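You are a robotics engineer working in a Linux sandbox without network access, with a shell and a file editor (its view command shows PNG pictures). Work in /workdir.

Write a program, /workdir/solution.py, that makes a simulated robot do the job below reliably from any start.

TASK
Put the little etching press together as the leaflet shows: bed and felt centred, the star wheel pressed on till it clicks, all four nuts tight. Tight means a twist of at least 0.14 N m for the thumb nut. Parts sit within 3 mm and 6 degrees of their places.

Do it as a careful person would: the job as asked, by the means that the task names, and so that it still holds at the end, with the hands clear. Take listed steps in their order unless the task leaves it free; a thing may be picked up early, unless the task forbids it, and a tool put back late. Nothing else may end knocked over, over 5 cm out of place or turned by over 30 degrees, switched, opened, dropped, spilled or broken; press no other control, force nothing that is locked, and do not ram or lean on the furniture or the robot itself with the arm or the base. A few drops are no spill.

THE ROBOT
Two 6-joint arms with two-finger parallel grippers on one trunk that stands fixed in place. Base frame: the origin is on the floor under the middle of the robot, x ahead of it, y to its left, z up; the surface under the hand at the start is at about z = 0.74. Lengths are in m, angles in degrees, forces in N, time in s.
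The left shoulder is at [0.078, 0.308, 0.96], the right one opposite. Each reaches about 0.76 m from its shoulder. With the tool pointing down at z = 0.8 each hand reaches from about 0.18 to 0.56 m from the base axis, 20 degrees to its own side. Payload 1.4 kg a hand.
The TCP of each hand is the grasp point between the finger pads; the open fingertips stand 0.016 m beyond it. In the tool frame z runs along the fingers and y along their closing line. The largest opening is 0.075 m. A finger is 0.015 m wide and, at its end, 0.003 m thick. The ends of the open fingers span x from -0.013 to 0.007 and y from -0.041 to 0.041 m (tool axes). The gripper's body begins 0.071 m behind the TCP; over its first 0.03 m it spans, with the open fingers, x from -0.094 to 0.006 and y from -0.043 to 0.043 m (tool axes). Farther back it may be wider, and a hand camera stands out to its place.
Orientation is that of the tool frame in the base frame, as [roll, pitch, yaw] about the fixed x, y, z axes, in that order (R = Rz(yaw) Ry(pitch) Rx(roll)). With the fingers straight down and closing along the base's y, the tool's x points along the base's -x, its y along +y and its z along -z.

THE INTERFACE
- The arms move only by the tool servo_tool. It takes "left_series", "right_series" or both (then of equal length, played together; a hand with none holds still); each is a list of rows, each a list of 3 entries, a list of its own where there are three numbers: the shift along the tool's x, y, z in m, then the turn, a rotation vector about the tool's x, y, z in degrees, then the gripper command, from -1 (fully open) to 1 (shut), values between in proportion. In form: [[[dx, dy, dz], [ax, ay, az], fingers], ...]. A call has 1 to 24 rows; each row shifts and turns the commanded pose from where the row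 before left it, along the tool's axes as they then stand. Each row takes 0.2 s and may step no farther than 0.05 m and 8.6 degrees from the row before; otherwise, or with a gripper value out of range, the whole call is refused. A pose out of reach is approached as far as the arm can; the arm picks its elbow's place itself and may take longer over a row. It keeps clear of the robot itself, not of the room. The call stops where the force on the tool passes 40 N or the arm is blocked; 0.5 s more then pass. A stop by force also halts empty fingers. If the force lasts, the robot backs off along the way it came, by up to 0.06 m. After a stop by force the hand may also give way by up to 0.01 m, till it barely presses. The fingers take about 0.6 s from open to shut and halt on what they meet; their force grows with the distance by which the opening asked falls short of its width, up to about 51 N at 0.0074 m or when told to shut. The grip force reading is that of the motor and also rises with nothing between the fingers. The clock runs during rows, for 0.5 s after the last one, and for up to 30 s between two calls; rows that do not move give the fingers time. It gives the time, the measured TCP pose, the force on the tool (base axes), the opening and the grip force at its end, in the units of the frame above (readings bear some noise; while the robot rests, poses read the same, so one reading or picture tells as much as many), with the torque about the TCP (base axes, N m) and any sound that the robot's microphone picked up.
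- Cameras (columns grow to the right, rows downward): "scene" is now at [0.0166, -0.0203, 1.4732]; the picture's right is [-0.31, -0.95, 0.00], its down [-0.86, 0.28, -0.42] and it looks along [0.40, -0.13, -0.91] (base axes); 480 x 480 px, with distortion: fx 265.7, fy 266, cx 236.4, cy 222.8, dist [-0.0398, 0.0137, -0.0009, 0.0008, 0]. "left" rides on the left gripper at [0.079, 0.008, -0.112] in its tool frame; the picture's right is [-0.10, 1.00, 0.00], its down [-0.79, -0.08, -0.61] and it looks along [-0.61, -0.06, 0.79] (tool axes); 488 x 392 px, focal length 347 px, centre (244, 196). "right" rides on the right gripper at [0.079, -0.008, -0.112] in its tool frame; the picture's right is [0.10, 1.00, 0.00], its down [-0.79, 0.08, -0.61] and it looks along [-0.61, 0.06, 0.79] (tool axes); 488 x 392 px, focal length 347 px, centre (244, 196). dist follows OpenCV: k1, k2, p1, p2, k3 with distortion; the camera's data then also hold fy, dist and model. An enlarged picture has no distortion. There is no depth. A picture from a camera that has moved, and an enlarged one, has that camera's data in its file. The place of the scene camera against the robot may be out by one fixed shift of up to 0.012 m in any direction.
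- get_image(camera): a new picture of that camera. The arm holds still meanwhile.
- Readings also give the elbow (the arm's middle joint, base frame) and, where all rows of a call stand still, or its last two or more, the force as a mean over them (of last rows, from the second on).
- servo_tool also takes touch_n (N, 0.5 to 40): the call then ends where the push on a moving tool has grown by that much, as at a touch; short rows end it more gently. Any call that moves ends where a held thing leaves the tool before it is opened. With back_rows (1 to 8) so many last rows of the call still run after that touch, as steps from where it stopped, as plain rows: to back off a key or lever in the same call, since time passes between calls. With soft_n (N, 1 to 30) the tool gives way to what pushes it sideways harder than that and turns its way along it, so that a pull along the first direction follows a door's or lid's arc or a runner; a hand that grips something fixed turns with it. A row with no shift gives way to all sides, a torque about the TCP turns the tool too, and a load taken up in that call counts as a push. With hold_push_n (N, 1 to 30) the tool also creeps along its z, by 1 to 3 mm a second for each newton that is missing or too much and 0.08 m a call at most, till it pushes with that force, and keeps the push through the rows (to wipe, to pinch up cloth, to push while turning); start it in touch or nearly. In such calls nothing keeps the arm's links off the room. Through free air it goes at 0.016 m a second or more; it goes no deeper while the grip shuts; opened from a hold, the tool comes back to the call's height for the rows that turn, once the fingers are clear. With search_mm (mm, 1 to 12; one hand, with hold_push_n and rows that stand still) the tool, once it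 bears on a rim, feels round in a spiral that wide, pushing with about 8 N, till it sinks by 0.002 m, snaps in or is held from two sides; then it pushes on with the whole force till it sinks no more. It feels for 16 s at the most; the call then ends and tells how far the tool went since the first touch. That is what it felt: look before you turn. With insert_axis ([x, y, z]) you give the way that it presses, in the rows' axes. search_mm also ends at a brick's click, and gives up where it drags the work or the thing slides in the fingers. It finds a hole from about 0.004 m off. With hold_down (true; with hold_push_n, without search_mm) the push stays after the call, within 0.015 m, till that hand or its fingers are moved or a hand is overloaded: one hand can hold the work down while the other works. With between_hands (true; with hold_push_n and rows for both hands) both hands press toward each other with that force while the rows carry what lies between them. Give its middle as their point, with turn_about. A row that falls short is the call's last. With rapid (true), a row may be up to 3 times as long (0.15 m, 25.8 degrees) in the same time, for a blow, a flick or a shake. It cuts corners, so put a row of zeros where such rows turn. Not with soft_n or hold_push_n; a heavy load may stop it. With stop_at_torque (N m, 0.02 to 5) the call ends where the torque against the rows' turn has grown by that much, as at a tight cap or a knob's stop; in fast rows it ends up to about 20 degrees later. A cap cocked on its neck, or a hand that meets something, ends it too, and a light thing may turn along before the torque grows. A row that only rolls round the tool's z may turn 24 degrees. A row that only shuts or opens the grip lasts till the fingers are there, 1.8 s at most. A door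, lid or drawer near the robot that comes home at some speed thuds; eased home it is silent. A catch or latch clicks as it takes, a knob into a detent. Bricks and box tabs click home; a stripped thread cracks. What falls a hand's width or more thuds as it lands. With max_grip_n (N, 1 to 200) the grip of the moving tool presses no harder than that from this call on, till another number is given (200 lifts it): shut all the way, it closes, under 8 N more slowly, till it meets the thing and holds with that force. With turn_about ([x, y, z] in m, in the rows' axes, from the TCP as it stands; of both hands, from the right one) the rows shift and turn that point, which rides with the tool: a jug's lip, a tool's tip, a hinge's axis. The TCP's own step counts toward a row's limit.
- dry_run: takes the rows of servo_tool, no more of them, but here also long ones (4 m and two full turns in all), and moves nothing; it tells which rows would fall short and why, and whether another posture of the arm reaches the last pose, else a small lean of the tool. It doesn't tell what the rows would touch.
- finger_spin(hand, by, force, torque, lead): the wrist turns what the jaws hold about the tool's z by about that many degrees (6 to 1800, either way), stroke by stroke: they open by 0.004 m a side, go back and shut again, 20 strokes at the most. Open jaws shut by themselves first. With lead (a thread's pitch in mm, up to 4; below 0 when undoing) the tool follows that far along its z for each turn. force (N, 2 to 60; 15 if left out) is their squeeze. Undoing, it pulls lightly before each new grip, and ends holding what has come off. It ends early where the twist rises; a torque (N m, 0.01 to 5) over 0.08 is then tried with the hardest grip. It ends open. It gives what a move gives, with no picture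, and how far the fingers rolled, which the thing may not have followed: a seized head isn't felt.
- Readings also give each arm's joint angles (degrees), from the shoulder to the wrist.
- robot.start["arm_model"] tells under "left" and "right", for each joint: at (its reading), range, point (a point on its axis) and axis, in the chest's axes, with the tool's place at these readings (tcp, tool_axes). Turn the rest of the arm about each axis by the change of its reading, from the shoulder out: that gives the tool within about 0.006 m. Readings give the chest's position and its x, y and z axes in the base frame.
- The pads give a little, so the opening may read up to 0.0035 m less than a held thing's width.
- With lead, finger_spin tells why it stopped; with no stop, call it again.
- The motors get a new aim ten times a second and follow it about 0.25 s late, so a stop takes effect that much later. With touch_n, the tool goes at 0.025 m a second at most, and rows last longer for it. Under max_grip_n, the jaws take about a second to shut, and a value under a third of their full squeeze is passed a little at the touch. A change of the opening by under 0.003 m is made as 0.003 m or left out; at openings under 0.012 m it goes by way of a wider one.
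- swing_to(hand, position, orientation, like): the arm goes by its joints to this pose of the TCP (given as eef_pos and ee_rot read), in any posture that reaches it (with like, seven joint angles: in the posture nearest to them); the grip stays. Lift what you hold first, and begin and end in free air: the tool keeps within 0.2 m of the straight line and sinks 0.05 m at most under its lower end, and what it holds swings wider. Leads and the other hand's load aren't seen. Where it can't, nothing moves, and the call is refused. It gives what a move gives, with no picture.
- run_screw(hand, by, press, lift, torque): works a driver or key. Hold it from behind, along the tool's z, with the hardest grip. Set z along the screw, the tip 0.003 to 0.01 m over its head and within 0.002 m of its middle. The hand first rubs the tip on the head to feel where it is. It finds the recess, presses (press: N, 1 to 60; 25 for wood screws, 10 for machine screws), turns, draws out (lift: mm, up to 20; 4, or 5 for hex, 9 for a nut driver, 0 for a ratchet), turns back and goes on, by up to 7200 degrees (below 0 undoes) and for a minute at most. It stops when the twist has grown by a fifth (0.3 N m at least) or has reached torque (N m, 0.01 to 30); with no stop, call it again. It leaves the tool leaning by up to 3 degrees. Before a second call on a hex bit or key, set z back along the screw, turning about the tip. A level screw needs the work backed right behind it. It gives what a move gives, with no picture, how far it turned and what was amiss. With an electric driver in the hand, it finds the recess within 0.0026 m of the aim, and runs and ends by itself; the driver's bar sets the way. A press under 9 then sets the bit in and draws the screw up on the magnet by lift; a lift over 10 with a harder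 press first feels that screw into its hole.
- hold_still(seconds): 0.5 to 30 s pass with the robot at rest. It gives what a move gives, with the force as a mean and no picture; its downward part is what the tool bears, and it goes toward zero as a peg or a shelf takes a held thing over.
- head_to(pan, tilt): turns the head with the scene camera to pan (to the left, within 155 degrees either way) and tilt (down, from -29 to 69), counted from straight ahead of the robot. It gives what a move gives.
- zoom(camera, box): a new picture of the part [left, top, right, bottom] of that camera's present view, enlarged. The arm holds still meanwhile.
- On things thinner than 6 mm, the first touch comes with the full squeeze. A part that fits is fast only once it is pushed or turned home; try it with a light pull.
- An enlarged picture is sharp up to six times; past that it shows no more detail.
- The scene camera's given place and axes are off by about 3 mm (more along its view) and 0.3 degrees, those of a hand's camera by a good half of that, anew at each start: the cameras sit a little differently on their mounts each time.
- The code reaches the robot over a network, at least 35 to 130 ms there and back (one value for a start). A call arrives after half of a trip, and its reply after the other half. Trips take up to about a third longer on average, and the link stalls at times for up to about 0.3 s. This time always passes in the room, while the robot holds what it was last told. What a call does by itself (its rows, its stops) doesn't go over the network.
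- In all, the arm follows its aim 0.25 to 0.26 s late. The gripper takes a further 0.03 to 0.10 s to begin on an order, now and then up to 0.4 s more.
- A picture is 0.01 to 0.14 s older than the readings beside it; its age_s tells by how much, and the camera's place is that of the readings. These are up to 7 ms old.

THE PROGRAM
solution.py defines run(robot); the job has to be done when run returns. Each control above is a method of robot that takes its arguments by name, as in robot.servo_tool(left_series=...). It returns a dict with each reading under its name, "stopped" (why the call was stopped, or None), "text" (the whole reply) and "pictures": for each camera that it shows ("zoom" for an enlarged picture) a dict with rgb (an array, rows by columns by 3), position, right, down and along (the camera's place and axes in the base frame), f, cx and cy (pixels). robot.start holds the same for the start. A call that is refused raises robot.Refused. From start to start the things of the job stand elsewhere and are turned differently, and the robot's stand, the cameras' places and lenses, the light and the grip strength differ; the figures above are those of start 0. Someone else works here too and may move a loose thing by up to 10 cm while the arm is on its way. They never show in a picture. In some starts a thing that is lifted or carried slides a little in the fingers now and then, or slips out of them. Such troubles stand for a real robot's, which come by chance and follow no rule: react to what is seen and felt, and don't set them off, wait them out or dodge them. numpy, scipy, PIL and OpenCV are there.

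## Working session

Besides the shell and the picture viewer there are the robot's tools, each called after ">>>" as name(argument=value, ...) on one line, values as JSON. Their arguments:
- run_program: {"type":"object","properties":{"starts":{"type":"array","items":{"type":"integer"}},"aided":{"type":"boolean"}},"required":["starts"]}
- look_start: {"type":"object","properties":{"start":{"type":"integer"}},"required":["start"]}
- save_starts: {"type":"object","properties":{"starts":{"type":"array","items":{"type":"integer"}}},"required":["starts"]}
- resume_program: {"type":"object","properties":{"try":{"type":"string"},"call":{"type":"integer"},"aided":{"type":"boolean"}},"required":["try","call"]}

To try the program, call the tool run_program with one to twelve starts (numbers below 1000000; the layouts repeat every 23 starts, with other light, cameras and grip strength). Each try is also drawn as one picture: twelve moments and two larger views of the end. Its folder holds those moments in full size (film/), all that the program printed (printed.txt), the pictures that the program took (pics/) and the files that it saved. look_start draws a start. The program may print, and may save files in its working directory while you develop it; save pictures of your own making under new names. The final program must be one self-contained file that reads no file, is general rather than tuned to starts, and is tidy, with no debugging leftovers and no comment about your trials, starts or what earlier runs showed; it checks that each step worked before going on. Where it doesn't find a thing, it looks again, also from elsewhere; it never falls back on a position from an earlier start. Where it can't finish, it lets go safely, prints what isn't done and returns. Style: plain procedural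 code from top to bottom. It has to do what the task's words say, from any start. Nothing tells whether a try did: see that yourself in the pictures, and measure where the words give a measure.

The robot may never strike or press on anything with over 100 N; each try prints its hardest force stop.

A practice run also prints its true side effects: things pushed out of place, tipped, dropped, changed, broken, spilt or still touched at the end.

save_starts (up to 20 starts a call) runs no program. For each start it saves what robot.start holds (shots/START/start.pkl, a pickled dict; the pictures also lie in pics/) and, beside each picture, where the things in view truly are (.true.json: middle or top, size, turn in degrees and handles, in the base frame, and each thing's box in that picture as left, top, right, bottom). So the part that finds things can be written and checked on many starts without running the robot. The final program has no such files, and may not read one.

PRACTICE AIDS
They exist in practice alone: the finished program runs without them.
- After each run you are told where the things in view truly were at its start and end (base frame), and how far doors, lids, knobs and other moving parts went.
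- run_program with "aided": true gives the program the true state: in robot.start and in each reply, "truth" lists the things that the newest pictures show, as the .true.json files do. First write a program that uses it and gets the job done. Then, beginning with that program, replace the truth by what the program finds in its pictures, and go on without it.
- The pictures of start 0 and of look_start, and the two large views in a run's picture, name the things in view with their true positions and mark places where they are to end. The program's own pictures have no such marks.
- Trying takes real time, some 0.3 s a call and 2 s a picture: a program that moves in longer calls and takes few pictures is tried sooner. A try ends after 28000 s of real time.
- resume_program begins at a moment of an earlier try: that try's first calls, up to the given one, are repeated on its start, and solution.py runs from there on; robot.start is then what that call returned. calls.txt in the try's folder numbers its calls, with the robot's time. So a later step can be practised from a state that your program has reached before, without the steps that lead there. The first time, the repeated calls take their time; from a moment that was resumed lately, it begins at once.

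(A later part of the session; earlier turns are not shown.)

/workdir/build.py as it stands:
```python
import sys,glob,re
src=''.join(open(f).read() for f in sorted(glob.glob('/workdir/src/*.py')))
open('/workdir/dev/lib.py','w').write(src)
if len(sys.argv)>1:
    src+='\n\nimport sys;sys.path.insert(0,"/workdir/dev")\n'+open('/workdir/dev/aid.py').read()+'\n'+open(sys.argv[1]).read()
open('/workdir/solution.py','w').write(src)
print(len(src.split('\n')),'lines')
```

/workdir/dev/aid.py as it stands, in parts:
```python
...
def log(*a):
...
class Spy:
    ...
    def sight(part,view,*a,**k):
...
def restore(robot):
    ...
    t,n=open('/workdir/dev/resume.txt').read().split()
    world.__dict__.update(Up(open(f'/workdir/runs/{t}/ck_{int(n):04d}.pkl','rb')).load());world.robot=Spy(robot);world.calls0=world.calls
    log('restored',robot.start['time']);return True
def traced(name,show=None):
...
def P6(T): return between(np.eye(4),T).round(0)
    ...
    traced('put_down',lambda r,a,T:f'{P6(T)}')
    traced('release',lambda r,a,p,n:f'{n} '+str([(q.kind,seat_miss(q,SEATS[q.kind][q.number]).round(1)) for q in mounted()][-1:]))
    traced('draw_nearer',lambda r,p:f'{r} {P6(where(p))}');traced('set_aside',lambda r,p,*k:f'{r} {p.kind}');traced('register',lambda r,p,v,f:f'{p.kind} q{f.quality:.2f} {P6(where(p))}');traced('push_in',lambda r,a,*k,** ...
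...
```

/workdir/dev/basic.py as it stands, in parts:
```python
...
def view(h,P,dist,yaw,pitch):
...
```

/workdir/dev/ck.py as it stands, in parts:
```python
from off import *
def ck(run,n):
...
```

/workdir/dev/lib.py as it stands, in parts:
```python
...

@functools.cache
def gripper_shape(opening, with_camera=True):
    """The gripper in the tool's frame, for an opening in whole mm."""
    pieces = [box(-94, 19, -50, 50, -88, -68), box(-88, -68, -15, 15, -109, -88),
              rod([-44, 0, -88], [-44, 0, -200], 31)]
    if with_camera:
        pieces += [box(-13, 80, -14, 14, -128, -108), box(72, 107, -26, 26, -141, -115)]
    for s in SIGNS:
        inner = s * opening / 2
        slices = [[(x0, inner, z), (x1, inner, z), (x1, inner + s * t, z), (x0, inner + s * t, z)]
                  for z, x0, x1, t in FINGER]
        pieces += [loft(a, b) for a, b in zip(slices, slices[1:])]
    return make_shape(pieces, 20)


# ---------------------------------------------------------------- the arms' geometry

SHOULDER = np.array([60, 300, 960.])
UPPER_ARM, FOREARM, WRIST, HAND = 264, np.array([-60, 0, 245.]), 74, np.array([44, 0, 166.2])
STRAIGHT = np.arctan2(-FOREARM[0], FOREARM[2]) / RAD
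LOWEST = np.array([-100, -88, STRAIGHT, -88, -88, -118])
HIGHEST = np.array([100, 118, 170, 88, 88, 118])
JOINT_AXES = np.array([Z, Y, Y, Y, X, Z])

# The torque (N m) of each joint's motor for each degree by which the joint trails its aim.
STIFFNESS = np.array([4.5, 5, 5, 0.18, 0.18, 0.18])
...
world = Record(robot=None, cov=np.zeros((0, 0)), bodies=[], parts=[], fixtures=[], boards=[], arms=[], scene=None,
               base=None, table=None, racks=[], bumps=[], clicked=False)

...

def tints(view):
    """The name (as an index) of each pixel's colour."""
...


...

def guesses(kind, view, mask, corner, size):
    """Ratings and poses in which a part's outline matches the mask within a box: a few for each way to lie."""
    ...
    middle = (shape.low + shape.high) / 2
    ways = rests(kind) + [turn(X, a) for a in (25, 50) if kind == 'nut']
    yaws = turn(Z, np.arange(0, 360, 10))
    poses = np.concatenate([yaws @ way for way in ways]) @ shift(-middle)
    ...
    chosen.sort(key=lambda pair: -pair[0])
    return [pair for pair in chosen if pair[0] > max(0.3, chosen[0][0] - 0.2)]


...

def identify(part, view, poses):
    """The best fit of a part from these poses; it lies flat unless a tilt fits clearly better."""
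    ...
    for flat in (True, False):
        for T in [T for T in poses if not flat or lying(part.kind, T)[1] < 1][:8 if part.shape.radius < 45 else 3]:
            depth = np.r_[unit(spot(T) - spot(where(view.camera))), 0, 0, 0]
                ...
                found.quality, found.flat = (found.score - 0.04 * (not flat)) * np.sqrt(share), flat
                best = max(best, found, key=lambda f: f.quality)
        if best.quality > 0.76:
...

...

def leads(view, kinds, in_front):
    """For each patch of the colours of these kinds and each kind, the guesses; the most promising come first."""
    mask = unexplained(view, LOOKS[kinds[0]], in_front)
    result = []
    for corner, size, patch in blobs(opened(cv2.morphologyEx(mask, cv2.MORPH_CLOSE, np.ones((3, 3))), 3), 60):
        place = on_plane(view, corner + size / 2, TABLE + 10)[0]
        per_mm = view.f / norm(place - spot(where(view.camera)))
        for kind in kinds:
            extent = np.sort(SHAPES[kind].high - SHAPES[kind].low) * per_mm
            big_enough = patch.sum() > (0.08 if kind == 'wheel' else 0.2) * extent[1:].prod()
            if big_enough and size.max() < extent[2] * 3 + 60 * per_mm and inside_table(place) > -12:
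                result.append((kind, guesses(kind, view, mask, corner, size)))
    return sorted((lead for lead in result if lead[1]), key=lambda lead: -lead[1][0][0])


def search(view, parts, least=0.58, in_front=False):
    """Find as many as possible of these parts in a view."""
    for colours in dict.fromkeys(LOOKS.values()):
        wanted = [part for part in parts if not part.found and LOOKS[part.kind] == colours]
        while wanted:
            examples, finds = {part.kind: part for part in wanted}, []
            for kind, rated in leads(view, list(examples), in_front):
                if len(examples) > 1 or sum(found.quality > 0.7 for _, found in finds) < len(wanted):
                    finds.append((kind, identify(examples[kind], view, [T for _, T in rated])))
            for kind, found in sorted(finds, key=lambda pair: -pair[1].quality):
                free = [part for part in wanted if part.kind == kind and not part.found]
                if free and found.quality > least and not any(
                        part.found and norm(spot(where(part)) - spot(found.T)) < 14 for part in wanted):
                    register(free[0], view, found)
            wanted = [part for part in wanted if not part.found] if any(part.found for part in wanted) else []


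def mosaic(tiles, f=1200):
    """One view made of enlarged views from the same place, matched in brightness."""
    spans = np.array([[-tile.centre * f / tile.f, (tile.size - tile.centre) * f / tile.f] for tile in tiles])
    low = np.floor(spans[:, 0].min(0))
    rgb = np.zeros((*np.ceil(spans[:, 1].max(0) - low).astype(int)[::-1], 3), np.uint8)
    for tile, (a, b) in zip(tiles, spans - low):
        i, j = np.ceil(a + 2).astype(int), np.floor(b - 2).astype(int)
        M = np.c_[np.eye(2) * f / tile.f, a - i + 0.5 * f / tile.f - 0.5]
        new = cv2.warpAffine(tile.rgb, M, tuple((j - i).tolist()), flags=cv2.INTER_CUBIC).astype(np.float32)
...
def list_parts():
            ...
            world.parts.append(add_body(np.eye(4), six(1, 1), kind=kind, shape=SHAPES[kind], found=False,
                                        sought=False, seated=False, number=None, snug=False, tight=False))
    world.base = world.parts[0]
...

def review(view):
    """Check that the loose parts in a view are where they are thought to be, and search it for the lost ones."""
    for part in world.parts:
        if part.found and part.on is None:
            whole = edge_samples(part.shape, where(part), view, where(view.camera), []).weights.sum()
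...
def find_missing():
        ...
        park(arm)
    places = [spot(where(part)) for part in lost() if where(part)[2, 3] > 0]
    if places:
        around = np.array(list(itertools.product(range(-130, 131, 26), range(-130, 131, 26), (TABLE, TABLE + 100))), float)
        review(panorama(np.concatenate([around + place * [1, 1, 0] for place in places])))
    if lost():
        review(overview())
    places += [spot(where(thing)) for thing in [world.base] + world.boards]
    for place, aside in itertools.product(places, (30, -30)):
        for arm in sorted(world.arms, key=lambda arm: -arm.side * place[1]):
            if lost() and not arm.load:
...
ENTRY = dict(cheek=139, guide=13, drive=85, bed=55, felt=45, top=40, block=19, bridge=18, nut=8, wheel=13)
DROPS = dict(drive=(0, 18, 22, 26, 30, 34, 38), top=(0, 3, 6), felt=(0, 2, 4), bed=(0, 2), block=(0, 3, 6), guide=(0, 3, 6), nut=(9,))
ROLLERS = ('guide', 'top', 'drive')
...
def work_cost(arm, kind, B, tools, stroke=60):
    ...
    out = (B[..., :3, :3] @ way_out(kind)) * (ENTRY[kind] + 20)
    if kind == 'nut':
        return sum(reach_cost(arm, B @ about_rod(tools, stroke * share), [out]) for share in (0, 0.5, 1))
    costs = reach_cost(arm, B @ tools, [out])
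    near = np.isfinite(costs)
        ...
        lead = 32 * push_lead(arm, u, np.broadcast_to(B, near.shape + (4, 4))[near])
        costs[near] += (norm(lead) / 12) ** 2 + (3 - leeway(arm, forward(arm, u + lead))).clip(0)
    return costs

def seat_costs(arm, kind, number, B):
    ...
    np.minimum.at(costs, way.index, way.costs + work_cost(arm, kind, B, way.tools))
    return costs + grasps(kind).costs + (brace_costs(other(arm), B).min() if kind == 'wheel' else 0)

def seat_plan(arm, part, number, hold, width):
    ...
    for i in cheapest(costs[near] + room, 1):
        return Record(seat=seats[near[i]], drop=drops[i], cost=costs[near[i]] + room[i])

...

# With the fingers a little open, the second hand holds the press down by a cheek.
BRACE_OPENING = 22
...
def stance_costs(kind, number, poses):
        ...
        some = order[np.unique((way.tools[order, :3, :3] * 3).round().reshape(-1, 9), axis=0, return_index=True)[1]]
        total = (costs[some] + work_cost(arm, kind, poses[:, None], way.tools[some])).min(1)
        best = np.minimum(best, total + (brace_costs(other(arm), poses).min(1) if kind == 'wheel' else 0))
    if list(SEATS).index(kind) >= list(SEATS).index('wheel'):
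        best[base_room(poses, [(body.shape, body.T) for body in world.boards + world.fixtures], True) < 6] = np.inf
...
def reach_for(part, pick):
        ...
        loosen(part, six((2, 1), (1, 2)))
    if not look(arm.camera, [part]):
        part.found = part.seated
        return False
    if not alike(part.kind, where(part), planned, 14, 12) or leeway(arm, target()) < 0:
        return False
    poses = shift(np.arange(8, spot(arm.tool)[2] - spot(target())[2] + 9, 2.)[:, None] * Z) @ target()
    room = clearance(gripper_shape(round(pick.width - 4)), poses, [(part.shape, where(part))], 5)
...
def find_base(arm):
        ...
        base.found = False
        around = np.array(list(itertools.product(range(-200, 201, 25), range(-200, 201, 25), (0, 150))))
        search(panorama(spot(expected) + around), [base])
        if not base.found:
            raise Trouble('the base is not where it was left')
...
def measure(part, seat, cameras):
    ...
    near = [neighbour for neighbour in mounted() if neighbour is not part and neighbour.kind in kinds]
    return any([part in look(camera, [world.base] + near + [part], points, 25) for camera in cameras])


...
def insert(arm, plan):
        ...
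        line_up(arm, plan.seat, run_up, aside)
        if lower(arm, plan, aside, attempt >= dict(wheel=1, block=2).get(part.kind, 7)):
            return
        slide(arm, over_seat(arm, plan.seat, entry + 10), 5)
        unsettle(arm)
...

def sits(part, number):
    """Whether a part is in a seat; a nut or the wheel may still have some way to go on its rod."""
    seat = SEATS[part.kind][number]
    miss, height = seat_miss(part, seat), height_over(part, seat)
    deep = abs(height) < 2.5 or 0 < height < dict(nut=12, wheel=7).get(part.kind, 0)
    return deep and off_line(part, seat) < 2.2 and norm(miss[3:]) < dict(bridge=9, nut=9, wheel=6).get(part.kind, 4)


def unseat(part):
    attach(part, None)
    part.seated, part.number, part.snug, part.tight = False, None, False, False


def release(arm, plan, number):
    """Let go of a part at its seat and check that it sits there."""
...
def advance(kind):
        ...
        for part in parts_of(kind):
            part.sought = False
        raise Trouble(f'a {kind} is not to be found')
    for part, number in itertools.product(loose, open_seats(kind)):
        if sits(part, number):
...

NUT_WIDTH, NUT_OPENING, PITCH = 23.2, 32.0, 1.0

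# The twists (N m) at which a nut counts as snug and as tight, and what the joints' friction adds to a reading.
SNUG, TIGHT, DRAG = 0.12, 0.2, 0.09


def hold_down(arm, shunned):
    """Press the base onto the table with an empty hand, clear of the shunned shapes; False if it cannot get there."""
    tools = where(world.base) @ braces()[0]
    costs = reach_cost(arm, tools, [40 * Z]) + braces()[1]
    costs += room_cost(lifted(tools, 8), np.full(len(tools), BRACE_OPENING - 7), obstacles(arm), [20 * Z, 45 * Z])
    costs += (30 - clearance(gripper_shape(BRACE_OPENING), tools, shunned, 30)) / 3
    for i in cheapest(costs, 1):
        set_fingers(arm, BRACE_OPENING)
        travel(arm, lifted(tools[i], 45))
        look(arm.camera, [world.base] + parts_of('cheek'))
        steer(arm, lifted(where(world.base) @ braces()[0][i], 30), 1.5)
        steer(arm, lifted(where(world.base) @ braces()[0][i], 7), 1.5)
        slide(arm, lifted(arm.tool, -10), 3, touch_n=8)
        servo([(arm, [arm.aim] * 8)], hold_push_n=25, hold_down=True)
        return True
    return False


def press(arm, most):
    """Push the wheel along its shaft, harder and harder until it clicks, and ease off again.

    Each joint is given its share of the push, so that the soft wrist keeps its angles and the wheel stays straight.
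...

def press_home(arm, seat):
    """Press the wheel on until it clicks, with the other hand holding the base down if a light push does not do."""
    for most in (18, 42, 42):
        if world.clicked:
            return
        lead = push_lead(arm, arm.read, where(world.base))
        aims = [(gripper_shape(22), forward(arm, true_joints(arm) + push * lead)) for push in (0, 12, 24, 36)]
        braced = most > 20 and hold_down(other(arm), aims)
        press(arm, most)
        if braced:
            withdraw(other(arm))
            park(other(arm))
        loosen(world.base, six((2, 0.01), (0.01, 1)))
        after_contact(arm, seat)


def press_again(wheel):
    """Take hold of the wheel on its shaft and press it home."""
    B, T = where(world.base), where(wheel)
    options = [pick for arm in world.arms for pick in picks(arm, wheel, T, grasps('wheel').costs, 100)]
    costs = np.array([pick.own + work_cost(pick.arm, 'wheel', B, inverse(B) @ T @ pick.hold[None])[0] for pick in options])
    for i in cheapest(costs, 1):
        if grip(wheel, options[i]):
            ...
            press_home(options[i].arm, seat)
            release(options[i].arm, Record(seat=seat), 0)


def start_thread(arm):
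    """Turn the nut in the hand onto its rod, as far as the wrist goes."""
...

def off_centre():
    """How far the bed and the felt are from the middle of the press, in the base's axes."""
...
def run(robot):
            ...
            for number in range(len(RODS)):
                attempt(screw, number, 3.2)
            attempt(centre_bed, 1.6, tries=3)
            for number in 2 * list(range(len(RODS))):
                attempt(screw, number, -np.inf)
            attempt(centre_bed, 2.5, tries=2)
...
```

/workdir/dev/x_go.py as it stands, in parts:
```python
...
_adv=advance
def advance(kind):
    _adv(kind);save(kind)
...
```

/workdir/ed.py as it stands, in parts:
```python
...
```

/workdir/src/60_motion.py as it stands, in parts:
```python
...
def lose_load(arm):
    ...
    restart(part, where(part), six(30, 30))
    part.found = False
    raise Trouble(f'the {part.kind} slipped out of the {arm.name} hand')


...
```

```bash
cd /workdir; cat > /tmp/e2.py <<'E'
from ed import *
# ---- braces
cut('70','# With the fingers a little open, the second hand','XXXX','') if 0 else None
s=open(path('70')).read();i=s.index('# With the fingers a little open, the second hand')
open(path('70'),'w').write(s[:i]+'''@functools.cache
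def braces():
    """The poses of the tool, in the base's frame, whose shut fingers hold the press down by a cheek; and their costs."""
    B = shift((TABLE + FEET) * Z)
    x, y, against, aside, heading = np.array(list(itertools.product(
        (-15.5, 15.5), (-38, 38), (-15, 0, 15, 30), (-25, -12, 0, 12, 25), range(0, 360, 45)))).T
    tools = (shift(np.c_[x, y, 124 + 0 * x]) @ turn(X, -against) @ turn(Y, aside) @ pointing(heading)
             @ shift([-1, 0, -16]))
    things = [(SHAPES['base'], B)] + [(SHAPES['cheek'], B @ seat) for seat in SEATS['cheek']]
    costs = room_cost(B @ shift(8 * Z) @ tools, np.full(len(tools), -7), things, [20 * Z, 45 * Z]) / 2
    costs += (against / 25) ** 2 + (aside / 17) ** 2 + 2 * (against < 0)
    return Record(tools=tools[costs < 6], costs=costs[costs < 6])


def crowding(tools):
    """For each brace and each of these poses of the hand at the wheel, a cost for how near the two hands come."""
    centres, radii = np.array([[90, 0, -128], [-40, 0, -80], [-44, 0, -170], [0, 0, -25]]), np.array([32, 60, 50, 28])
    ways_across = apply(braces().tools, centres)[:, None, :, None] - apply(tools, centres)[:, None]
    return (25 - (norm(ways_across) - radii - radii[:, None]).min((2, 3))).clip(0) ** 2 / 60


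def brace_costs(arm, B):
    """For each brace, the cost of reaching it with the base at B."""
    return reach_cost(arm, B[..., None, :, :] @ braces().tools, [40 * Z]) + braces().costs
''')
sub('70','''        costs[near] += (norm(lead) / 12) ** 2 + (3 - leeway(arm, forward(arm, u + lead))).clip(0)
''','''        costs[near] += (norm(lead) / 10) ** 2 + (3 - leeway(arm, forward(arm, u + lead))).clip(0)
        bracing = zip(np.moveaxis(brace_costs(other(arm), B), -1, 0), crowding(tools))
        costs += functools.reduce(np.minimum, (reach + crowd for reach, crowd in bracing), 35)
''')
sub('70'," + grasps(kind).costs + (brace_costs(other(arm), B).min() if kind == 'wheel' else 0)"," + grasps(kind).costs")
sub('72','''        total = (costs[some] + work_cost(arm, kind, poses[:, None], way.tools[some])).min(1)
        best = np.minimum(best, total + (brace_costs(other(arm), poses).min(1) if kind == 'wheel' else 0))
''','''        best = np.minimum(best, (costs[some] + work_cost(arm, kind, poses[:, None], way.tools[some])).min(1))
''')
cut('87','NUT_WIDTH, NUT_OPENING','def press(arm','''NUT_WIDTH, NUT_OPENING, PITCH = 23.2, 32.0, 1.0

# The twists (N m) beyond the joints' own drag from which a nut counts as snug and as tight, and the most to give it.
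SNUG, TIGHT, MOST_TWIST = 0.08, 0.2, 0.5


def hold_down(arm, aims):
    """Press the base onto the table with an empty hand, clear of the other one's aims; False if it cannot get there."""
    B, second = where(world.base), shapes_of(other(arm)) + [(gripper_shape(22), T) for T in aims]
    costs = brace_costs(arm, B) + crowding(inverse(B) @ other(arm).tool[None])[:, 0] / 2
    some = cheapest(costs, 60)
    tools = B @ braces().tools[some]
    shapes = [(gripper_shape(0), tools)] + limbs(arm, solve(arm, tools))[1:]
    room = np.min([clearance(shape, poses, second, 30) for shape, poses in shapes], axis=0)
    for i in cheapest(np.where(room > 8, costs[some] + (30 - room) / 3, np.inf), 1):
        set_fingers(arm, 0, max_grip_n=15)
        travel(arm, lifted(tools[i], 40))
        look(arm.camera, [world.base] + parts_of('cheek'))
        for height in (25, 7):
            steer(arm, lifted(where(world.base) @ braces().tools[some[i]], height), 1.5)
        slide(arm, lifted(arm.tool, -10), 3, touch_n=8)
        servo([(arm, [arm.aim] * 8)], hold_push_n=25, hold_down=True)
        return True
    return False


''')
cut('87','def press_home(arm, seat):','def press_again','''def press_home(arm, seat):
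    """Press the wheel on until it clicks, with the other hand holding the base down if a light push does not do."""
    for most in (16, 42, 42):
        if world.clicked:
            return
        lead = push_lead(arm, arm.read, where(world.base))
        aims = forward(arm, true_joints(arm) + np.array([[12], [24], [36]]) * lead)
        braced = most > 20 and hold_down(other(arm), aims)
        before = arm.tool
        press(arm, most)
        moved = between(before, arm.tool) * [1, 1, 0, 0, 0, 1]
        if braced:
            relax(other(arm))
            withdraw(other(arm))
            park(other(arm))
        if norm(moved[:2]) > 9:
            world.base.T = flat(nudge(before, moved) @ inverse(before) @ world.base.T)
        loosen(world.base, six((2 + norm(moved[:2]) / 4, 0.01), (0.01, 1 + abs(moved[5]))))
        after_contact(arm, seat)


''')
cut('87','def start_thread(arm):','def off_centre','''def round_rod(number, tool, angles):
    """The poses of a tool that turns a nut down its rod by these angles."""
    axis = where(world.base) @ SEATS['nut'][number]
    return axis @ shift(-PITCH / 360 * angles[:, None] * Z) @ turn(Z, -angles) @ inverse(axis) @ tool


def start_thread(arm, number):
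    """Turn the nut in the hand onto its rod, and try with a light pull whether its thread has caught."""
    tools = round_rod(number, lifted(arm.tool, -1), np.arange(1, 21) * 7.5)
    free = np.minimum(leeway(arm, tools), leeway(arm, lifted(tools, 25))) > 3
    free &= room_along(arm, solve(arm, tools), 3, False) > 1
    follow(arm, tools[:max(np.r_[free, False].argmin(), 6)])
    relax(arm)
    before, aim = arm.tool, arm.aim
    slide(arm, lifted(before, 9), 3, touch_n=9)
    rise = spot(arm.tool, PINCH)[2] - spot(before, PINCH)[2]
    log('pull', round(rise, 1), arm.force, between(before, arm.tool).round(1))
    if rise < 4.5:
        servo([(arm, in_rows(arm, [aim]))])
    return rise < 4.5


def stroke_for(nut):
    """The best stroke on a nut: the arm, its tool's first pose in the base's frame and the angle."""
    way, B, best = ways('nut', nut.number), where(world.base), Record(cost=np.inf)
    options = list(itertools.product(world.arms, (30, 60, 90, 120, 150)))
    costs = np.array([work_cost(arm, 'nut', B, way.tools, angle) + 500 / angle for arm, angle in options])
    costs += grasps('nut').costs[way.index] + way.costs / 2
    for k in np.argsort(costs.min(1)):
        arm, angle = options[k]
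        for i in cheapest(costs[k], 150):
            if costs[k, i] < best.cost - 0.5:
                tools = B @ about_rod(way.tools[i], np.arange(0, angle + 1, 15))
                room = room_cost(tools, np.full(len(tools), NUT_WIDTH + 2), obstacles(arm, [nut]), [10 * Z]).max()
                best = min(best, Record(cost=costs[k, i] + room, arm=arm, tool=way.tools[i], angle=angle),
                           key=lambda stroke: stroke.cost)
    if best.cost == np.inf:
        raise Trouble('no way to turn a nut')
    return best


def nut_height(nut):
    return height_over(nut, SEATS['nut'][nut.number])


def at_nut(nut, stroke, angles=0.0):
    """The poses of the tool, so far into a stroke, at a nut as it is seen now."""
    return where(world.base) @ shift(spot(nut.T) - spot(SEATS['nut'][nut.number])) @ about_rod(stroke.tool, angles)


def reach_nut(nut, stroke):
    """Bring the open fingers round a nut on its rod."""
    arm, seat = stroke.arm, SEATS['nut'][nut.number]
    use(arm)
    set_fingers(arm, NUT_OPENING)
    travel(arm, hover_above(arm, at_nut(nut, stroke), NUT_OPENING))
    if not measure(nut, seat, [arm.camera]):
        if not second_look(arm, nut, seat):
            unseat(nut)
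            nut.found = False
            raise Trouble('a nut has gone from its rod')
        travel(arm, hover_above(arm, at_nut(nut, stroke), NUT_OPENING))
    steer(arm, lifted(at_nut(nut, stroke), 17), 1.5, 1)
    look(arm.camera, [nut])
    steer(arm, lifted(at_nut(nut, stroke), 14), 1.2)
    if feel_toward(arm, at_nut(nut, stroke), 3):
        raise Trouble('the fingers do not get round a nut')


def note_twist(nut, twist):
    """Take in the twist read after a turn; while the nut is still high on its rod, that is the joints' drag."""
    if nut_height(nut) > 5:
        nut.drags.append(twist)
    twist -= np.clip(np.median(nut.drags or [0.09]), 0.03, 0.25)
    nut.twist, nut.tight = twist, min(nut.twist, twist) > TIGHT


def turn_nut(nut, stroke, enough):
    """Grip a nut and turn it, in smaller steps as its twist grows, till the stroke ends or that is enough."""
    arm, turned = stroke.arm, 0
    steer(arm, at_nut(nut, stroke), 1.5, 1)
    start, lead = arm.tool, between(forward(arm, arm.read), arm.aim)
    arm.fingers = 1.0
    while turned < stroke.angle and not (turned and enough(nut)):
        step = 8 if nut.twist > TIGHT else 15 if nut.twist > SNUG else 30 if nut_height(nut) < 4.2 else 150
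        goal = min(turned + step, stroke.angle)
        tools = round_rod(nut.number, start, np.linspace(turned, goal, int((goal - turned) / 7.6) + 2)[1:])
        stopped = follow(arm, tools, lead, max_grip_n=32, stop_at_torque=MOST_TWIST)
        miss = between(tools[-1], arm.tool)
        log('stroke', nut.number, 'STOP' if stopped else '-', goal, arm.torque, arm.force, f'open {arm.opening:.1f}', miss.round(1), f'h {nut_height(nut):.2f}')
        if arm.opening < NUT_WIDTH - 4 or norm(miss[:3]) > 8 and not stopped or stopped and 'torque' not in stopped:
            set_fingers(arm, NUT_OPENING)
            raise Trouble('a stroke on a nut went astray')
        note_twist(nut, MOST_TWIST if stopped else arm.torque[2])
        turned = goal - max(miss[5], 0) * bool(stopped)
        if stopped:
            break
    nut.T = nudge(nut.T, -turned * np.r_[PITCH / 360 * Z, Z])
    loosen(nut, six((0.1, 0.3), (0.3, 8)))
    return turned


def is_down(nut):
    return nut_height(nut) < 3.2 or nut_height(nut) < 5 and nut.twist > SNUG


def is_tight(nut):
    return nut.tight


def screw(number, enough):
    """Turn the nut on a rod, stroke by stroke, until that is enough."""
    mount('nut')
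    nut = next(nut for nut in parts_of('nut') if nut.number == number)
    stroke = stroke_for(nut)
    arm, nut.tight = stroke.arm, False
    reach_nut(nut, stroke)
    for count in range(3000 // stroke.angle):
        turned = turn_nut(nut, stroke, enough)
        if enough(nut):
            break
        arm.fingers = fingers_for(NUT_OPENING)
        follow(arm, at_nut(nut, stroke, np.linspace(turned, 0, int(turned / 8) + 2)))
        if count % 2 == 0:
            look(arm.camera, [nut])
    relax(arm)
    set_fingers(arm, NUT_OPENING)
    withdraw(arm)
    if not enough(nut):
        raise Trouble('a nut turns without coming down')


''')
sub('90','attempt(screw, number, 3.2)','attempt(screw, number, is_down)')
sub('90','attempt(screw, number, -np.inf)','attempt(screw, number, is_tight)')
sub('65','''sought=False, seated=False, number=None, snug=False, tight=False))''','''sought=False, seated=False, number=None, twist=0.0, drags=[], tight=False))''')
sub('85','''    part.seated, part.number, part.snug, part.tight = False, None, False, False''','''    part.seated, part.number, part.twist, part.tight = False, None, 0.0, False''')
E
python3 /tmp/e2.py && python3 build.py dev/x_go.py
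```

```text
3160 lines
```

```bash
cd /workdir; cat > /tmp/e3.py <<'E'
from ed import *
sub('70','nut=(9,))','nut=(6.5,))')
sub('70','return Record(seat=seats[near[i]], drop','return Record(number=number, seat=seats[near[i]], drop')
sub('85','''        if lower(arm, plan, aside, attempt >= dict(wheel=1, block=2).get(part.kind, 7)):
            return
''','''        searching = attempt >= dict(wheel=1, block=2).get(part.kind, 7)
        if lower(arm, plan, aside, searching) and (part.kind != 'nut' or start_thread(arm, plan.number)):
            return
''')
cut('85','def sits(part','def unseat','''def sits(part, number):
    """Whether a part is in a seat; a nut or the wheel may still have some way to go, and a roller has end play."""
    seat = SEATS[part.kind][number]
    miss, height = seat_miss(part, seat), height_over(part, seat)
    deep = abs(height) < 2.5 or 0 < height < dict(nut=12, wheel=7).get(part.kind, 0)
    aside = norm(miss[:2] * [1, 0.6]) if part.kind in ROLLERS else off_line(part, seat)
    return deep and aside < 2.2 and norm(miss[3:]) < dict(bridge=9, nut=9, wheel=6).get(part.kind, 4)


''')
cut('85','def release(arm','def advance','''def release(arm, plan):
    """Let go of a part at its seat and check that it sits there."""
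    part = arm.load
    let_go(arm, world.base)
    withdraw(arm)
    seat = lifted(plan.seat, ENTRY['nut'] - 0.5) if part.kind == 'nut' else plan.seat
    for again in (False, True):
        restart(part, where(world.base) @ seat, six(1.5, 2), world.base)
        part.found = second_look(arm, part, seat) if again else measure(part, seat, [arm.camera, world.scene])
        if part.found and sits(part, plan.number):
            part.seated, part.number = True, plan.number
            return
    unseat(part)
    raise Trouble(f'the {part.kind} does not sit right')


def fetch(loose, number):
    """Take one of some loose parts such that it can go to a seat; return the arm and the plan, or None for now."""
    options = [(pick, part) for part in loose for pick in direct_picks(part, number, where(part))[:6]]
    best = Record(cost=np.inf)
    for pick, part in sorted(options, key=lambda option: option[0].cost):
        plan = seat_plan(pick.arm, part, number, pick.square, pick.width) if pick.cost < best.cost - 2 else None
        if plan and max(pick.cost, pick.own + plan.cost) < best.cost:
            best = Record(cost=max(pick.cost, pick.own + plan.cost), pick=pick, part=part)
    if best.cost == np.inf:
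        return get_at(loose[0], shunned_by_base(), where(world.base))
    if take(best.part, best.pick):
        plan = seat_plan(best.pick.arm, best.part, number, inverse(best.part.T), best.pick.width)
        return (best.pick.arm, plan) if plan else stow(best.pick.arm)


''')
sub('85','''        if kind == 'nut':
            start_thread(arm)
        release(arm, plan, number)''','''        release(arm, plan)''')
sub('87','release(options[i].arm, Record(seat=seat), 0)','release(options[i].arm, Record(seat=seat, number=0))')
sub('85','''            part.sought = False
        raise Trouble(f'a {kind} is not to be found')''','''            part.sought = False
        world.phantoms = []
        raise Trouble(f'a {kind} is not to be found')''')
sub('40','bumps=[],','bumps=[], phantoms=[],')
sub('85','''    return any([part in look(camera, [world.base] + near + [part], points, 25) for camera in cameras])
''','''    seen = [body for camera in cameras for body in look(camera, [world.base] + near + [part], points, 25)]
    if world.base not in seen and world.base.last.amount > 60 and follow_base(surroundings([where(world.base)])):
        raise Trouble('the base has been moved')
    return part in seen
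''')
# ---- search
sub('55','''def tints(view):''','''@functools.cache
def any_way(kind):
    """Turns of a part that bring each of its sides up, but for its symmetries, in steps of about 20 degrees."""
    kept = []
    for tilt, spin in itertools.product(range(0, 181, 20), range(0, 360, 10)):
        T = turn(X, tilt) @ turn(Z, spin)
        ups = symmetries(kind)[:, :3, :3] @ T[2, :3]
        if all(angle_between(ups, A[2, :3]).min() > 17 for A in kept):
            kept.append(T)
    return kept


def tints(view):''')
sub('55','''def guesses(kind, view, mask, corner, size):''','''def guesses(kind, ways, view, mask, corner, size):''')
sub('55','''    ways = rests(kind) + [turn(X, a) for a in (25, 50) if kind == 'nut']
''','')
sub('55','''    return [pair for pair in chosen if pair[0] > max(0.3, chosen[0][0] - 0.2)]''','''    return chosen[0][0], [T for rating, T in chosen if rating > max(0.3, chosen[0][0] - 0.2)]''')
sub('55','''def identify(part, view, poses):''','''def identify(part, view, poses, most):''')
sub('55','''[:8 if part.shape.radius < 45 else 3]:''','''[:most]:''')
sub('55','''                best = max(best, found, key''','''                found.quality -= sum(0.05 for place in world.phantoms if norm(place - spot(found.T)) < 15)
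                best = max(best, found, key''')
cut('55','def leads(view','def mosaic','''def leads(view, kinds, in_front):
    """Each patch of the colours of these kinds with each kind that it may be; the most promising come first."""
    mask = unexplained(view, LOOKS[kinds[0]], in_front)
    result = []
    for corner, size, patch in blobs(opened(cv2.morphologyEx(mask, cv2.MORPH_CLOSE, np.ones((3, 3))), 3), 60):
        place = on_plane(view, corner + size / 2, TABLE + 10)[0]
        per_mm = view.f / norm(place - spot(where(view.camera)))
        at_hand = inside_table(place) > -12 and norm((np.abs(place) - SHOULDER)[:2]) < 760
        for kind in kinds:
            extent = np.sort(SHAPES[kind].high - SHAPES[kind].low) * per_mm
            big_enough = patch.sum() > (0.08 if kind == 'wheel' else 0.2) * extent[1:].prod()
            if big_enough and size.max() < extent[2] * 3 + 60 * per_mm and at_hand:
                rating, poses = guesses(kind, rests(kind), view, mask, corner, size)
                result.append(Record(kind=kind, patch=(view, mask, corner, size), rating=rating, poses=poses, quality=0))
    return sorted(result, key=lambda lead: -lead.rating)


def follow_up(found, wanted, view):
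    """Fit parts to the leads, first as they usually lie and then, while too few fit well, in any way at all."""
    examples = {part.kind: part for part in wanted}

    def short_of(kind):
        return sum(lead.quality > 0.72 and lead.kind == kind for lead in found) < sum(part.kind == kind for part in wanted)

    def take_up(lead, poses, most):
        best = identify(examples[lead.kind], view, poses, most)
        if best.quality > lead.quality:
            lead.quality, lead.fit = best.quality, best

    for lead in found:
        if len(examples) > 1 or short_of(lead.kind):
            take_up(lead, lead.poses, 8 if SHAPES[lead.kind].radius < 45 else 3)
    unclear = [lead for lead in found if lead.kind != 'base' and lead.rating > 0.25 and
               not any(rival.quality > 0.72 and rival.patch[2] is lead.patch[2] for rival in found)]
    for lead in unclear[:4]:
        if short_of(lead.kind):
            take_up(lead, guesses(lead.kind, any_way(lead.kind), *lead.patch)[1], 12)


def search(view, parts, least=0.58, in_front=False):
    """Find as many as possible of these parts in a view."""
    for colours in dict.fromkeys(LOOKS.values()):
        wanted = [part for part in parts if not part.found and LOOKS[part.kind] == colours]
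        while wanted:
            found = leads(view, list({part.kind: None for part in wanted}), in_front)
            follow_up(found, wanted, view)
            for lead in sorted(found, key=lambda lead: -lead.quality):
                free = [part for part in wanted if part.kind == lead.kind and not part.found]
                if free and lead.quality > least and not any(
                        part.found and norm(spot(where(part)) - spot(lead.fit.T)) < 14 for part in wanted):
                    register(free[0], view, lead.fit)
            wanted = [part for part in wanted if not part.found] if any(part.found for part in wanted) else []


''')
sub('65','''def review(view):
    """Check that the loose parts in a view are where they are thought to be, and search it for the lost ones."""
    for part in world.parts:
''','''def surroundings(poses):
    """A sharp view from the head of what lies around some poses."""
    around = np.array(list(itertools.product(range(-156, 157, 26), range(-156, 157, 26), (TABLE, TABLE + 120))), float)
    return panorama(np.concatenate([around + spot(T) * [1, 1, 0] for T in poses]))


def follow_base(view):
    """See whether the base, with all that is on it, has been pushed to another place nearby; if so, take that."""
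    base, was = world.base, world.base.T
    stays, best = try_fit(base, view, six((2, 0.01), (0.01, 1))), Record(score=0.0, T=was)
    if stays.score > 0.55 or stays.amount < 100:
        return False
    for yaw, mm in [(yaw, 45) for yaw in range(-30, 31, 5)] + [(0, 4)]:
        base.T = nudge(was, np.r_[0 * Z, yaw * Z]) if mm > 4 else best.T
        found = fit(base.shape, base.T, np.diag(six((mm, 0.5), (0.05, 3)) ** 2), view, screens(base, view), 4)
        best = max(best, found, key=lambda fitted: fitted.score)
    base.T = was
    if best.score < max(0.55, stays.score + 0.15):
        return False
    restart(base, best.T, six((3, 0.3), (0.05, 2)))
    sight(base, view)
    return True


def review(view):
    """Check that the loose parts in a view are where they are thought to be, and search it for the lost ones."""
    if view.camera is world.scene:
        follow_base(view)
    for part in world.parts[bool(mounted()):]:
''')
sub('65','''    places = [spot(where(part)) for part in lost() if where(part)[2, 3] > 0]
    if places:
        around = np.array(list(itertools.product(range(-130, 131, 26), range(-130, 131, 26), (TABLE, TABLE + 100))), float)
        review(panorama(np.concatenate([around + place * [1, 1, 0] for place in places])))
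    if lost():
        review(overview())
    places += [spot(where(thing)) for thing in [world.base] + world.boards]
    for place, aside in itertools.product(places, (30, -30)):
''','''    poses = [where(part) for part in lost() if where(part)[2, 3] > 0]
    if poses:
        review(surroundings(poses))
    if lost():
        review(overview())
    places = [spot(T) for T in poses + [where(board) for board in world.boards]]
    places += [spot(where(world.base), x * X) for x in (60, -60)]
    for aside, place in itertools.product((0, 50, -50), places):
''')
sub('75','''    if not look(arm.camera, [part]):
        part.found = part.seated
        return False
''','''    if not look(arm.camera, [part]):
        part.found = part.seated
        search(zoom(arm.camera, np.zeros(2), arm.camera.size), [part], 0.66)
        world.phantoms.append(spot(planned))
        return False
''')
sub('75','''    part.found = False
    raise Trouble(f'no way to take the {part.kind}')''','''    part.found = False
    world.phantoms.append(spot(where(part)))
    raise Trouble(f'no way to take the {part.kind}')''')
sub('80','''        around = np.array(list(itertools.product(range(-200, 201, 25), range(-200, 201, 25), (0, 150))))
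        search(panorama(spot(expected) + around), [base])
''','''        search(surroundings(shift([50 * X + 50 * Y, -50 * X - 50 * Y]) @ expected), [base])
''')
sub('dev/aid.py',"traced('release',lambda r,a,p,n:f'{n} '+str([(q.kind,seat_miss(q,SEATS[q.kind][q.number]).round(1)) for q in mounted()][-1:]))","traced('release',lambda r,a,p:f'{p.number} '+str([(q.kind,seat_miss(q,SEATS[q.kind][q.number]).round(1)) for q in mounted() if q is world.latest]));traced('let_go',lambda r,*a:'');traced('follow_base',lambda r,v:f'{r} {P6(world.base.T)}')\n    _lg=let_go\n    def let_go(a,*k): world.latest=a.load;_lg(a,*k)")
sub('dev/aid.py',";traced('let_go',lambda r,*a:'')","")
sub('dev/ck.py',"'rb')).load())","'rb')).load())\n    world.phantoms=[]")
E
python3 /tmp/e3.py && python3 build.py dev/x_go.py; cat dev/seeat.py; ls runs/034_start5/pics | sed -n '1,6p'; cat runs/034_start5/pics/$(ls runs/034_start5/pics | grep json | sed -n 300p)
```

```text
3230 lines
"""seeat.py run x y z from to: crops of the saved pictures that show a point"""
import sys,json,glob,numpy as np,cv2
run=sys.argv[1]; p=np.array(list(map(float,sys.argv[2:5])))/1000; a,b=int(sys.argv[5]),int(sys.argv[6])
tiles=[]
for f in sorted(glob.glob(f'/workdir/runs/{run}/pics/*.json'),key=lambda f:int(f.split('/')[-1].split('_')[0])):
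    n=int(f.split('/')[-1].split('_')[0])
    if a<=n<=b:
        d=json.load(open(f)); R=np.array([d['right'],d['down'],d['along']]); q=R@(p-d['position'])
        im=cv2.imread(f[:-4]+'png')
        if im is None or q[2]<0.02: continue
        u,v=q[0]/q[2]*d['f']+d['cx'],q[1]/q[2]*d['f']+d['cy']
        if 10<u<im.shape[1]-10 and 10<v<im.shape[0]-10:
            r=0.07*d['f']/q[2]
            M=np.array([[150/r,0,150-u*150/r],[0,150/r,150-v*150/r]])
            t=cv2.warpAffine(im,M,(300,300),flags=cv2.INTER_CUBIC); cv2.putText(t,str(n),(3,14),0,.5,(0,255,255),1); tiles.append(t)
tiles=tiles[:15]
while len(tiles)%5: tiles.append(np.zeros((300,300,3),np.uint8))
cv2.imwrite('/tmp/m.png',np.vstack([np.hstack(tiles[i:i+5]) for i in range(0,len(tiles),5)]))
000_left.json
000_left.png
000_right.json
000_right.png
000_scene.json
000_scene.png
{"position": [0.024, -0.0171, 1.4787], "right": [-0.2371, -0.9715, 0.0], "down": [-0.8447, 0.2062, -0.4939], "along": [0.4798, -0.1171, -0.8695], "f": 1079.0, "cx": 877.5, "cy": -8.8, "age_s": 0.093}
```

```bash
cd /workdir; ls; ls src dev; wc -l src/*; cat build.py; cat dev/x_go.py
```

```text
L.sh
S.sh
build.py
dev
ed.py
lint.py
mon.sh
mont.py
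pics
runs
shots
solution.py
src
src_033
start0
dev:
__pycache__
aid.py
basic.py
br.py
cal1.py
cal2.py
cal3.py
cal4.py
cal5.py
ck.py
col.py
col2.py
det.py
det2.py
geo1.py
geo2.py
insp.py
jt.py
kin0.py
lib.py
off.py
pfit.py
plan.py
plan2.py
seeat.py
solution_034.py
st.py
stop.txt
t.py
t1.py
trunk2.py
trunk3.py
trunk4.py
trunk5.py
trunk6.py
vis0.py
x_base.py
x_cal.py
x_capture.py
x_dry.py
x_fine.py
x_go.py
x_inspect.py
x_nut.py
x_s1.py
x_s2.py
x_stiff.py
x_trunk.py

src:
10_geometry.py
20_parts.py
30_arm.py
40_filter.py
50_vision.py
55_find.py
60_motion.py
65_survey.py
70_grasp.py
72_stance.py
75_skills.py
80_base.py
85_seat.py
87_fasten.py
90_job.py
   214 src/10_geometry.py
   112 src/20_parts.py
    66 src/30_arm.py
   184 src/40_filter.py
   242 src/50_vision.py
   373 src/55_find.py
   311 src/60_motion.py
   203 src/65_survey.py
   250 src/70_grasp.py
   164 src/72_stance.py
   251 src/75_skills.py
   151 src/80_base.py
   245 src/85_seat.py
   263 src/87_fasten.py
    59 src/90_job.py
  3088 total
import sys,glob,re
src=''.join(open(f).read() for f in sorted(glob.glob('/workdir/src/*.py')))
open('/workdir/dev/lib.py','w').write(src)
if len(sys.argv)>1:
    src+='\n\nimport sys;sys.path.insert(0,"/workdir/dev")\n'+open('/workdir/dev/aid.py').read()+'\n'+open(sys.argv[1]).read()
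open('/workdir/solution.py','w').write(src)
print(len(src.split('\n')),'lines')
import traceback,resource
_adv=advance
def advance(kind):
    _adv(kind);save(kind)
_screw=screw
def screw(n,d):
    log('screw',n,d);_screw(n,d);save('screw')
_fh=free_hands
def free_hands():
    save('trouble?');_fh()
_T=Trouble.__init__
def _init(s,*a):
    _T(s,*a)
    if 'look from' not in a[0]: log('TROUBLE',*a,[f.name for f in traceback.extract_stack()[-5:-1]])
Trouble.__init__=_init
_attempt=attempt
def attempt(step,*a,**k):
    def f(*a):
        try: step(*a)
        except Trouble: raise
        except Exception: log('EXCEPTION');traceback.print_exc(limit=-4,file=sys.stdout);raise
    return _attempt(f,*a,**k)
_gr=get_ready
def get_ready():
    if getattr(world,'calls0',0): return
    _gr();log(world.red,[spot(b.T) for b in world.boards],[p.kind for p in missing()]);save()
_wake,_lp,_pb=wake,list_parts,place_base
def wake(robot):
    if not restore(robot): _wake(Spy(robot));_lp()
def list_parts(): pass
def place_base():
    if not mounted(): _pb()
_run=run
def run(robot):
    _run(robot);save('end')
    log('END',[(q.kind,seat_miss(q,SEATS[q.kind][q.number]).round(1)[:3].tolist()) for q in mounted()])
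    log(f'cpu {time.process_time():.0f} rss {resource.getrusage(0).ru_maxrss/1e3:.0f}')
```

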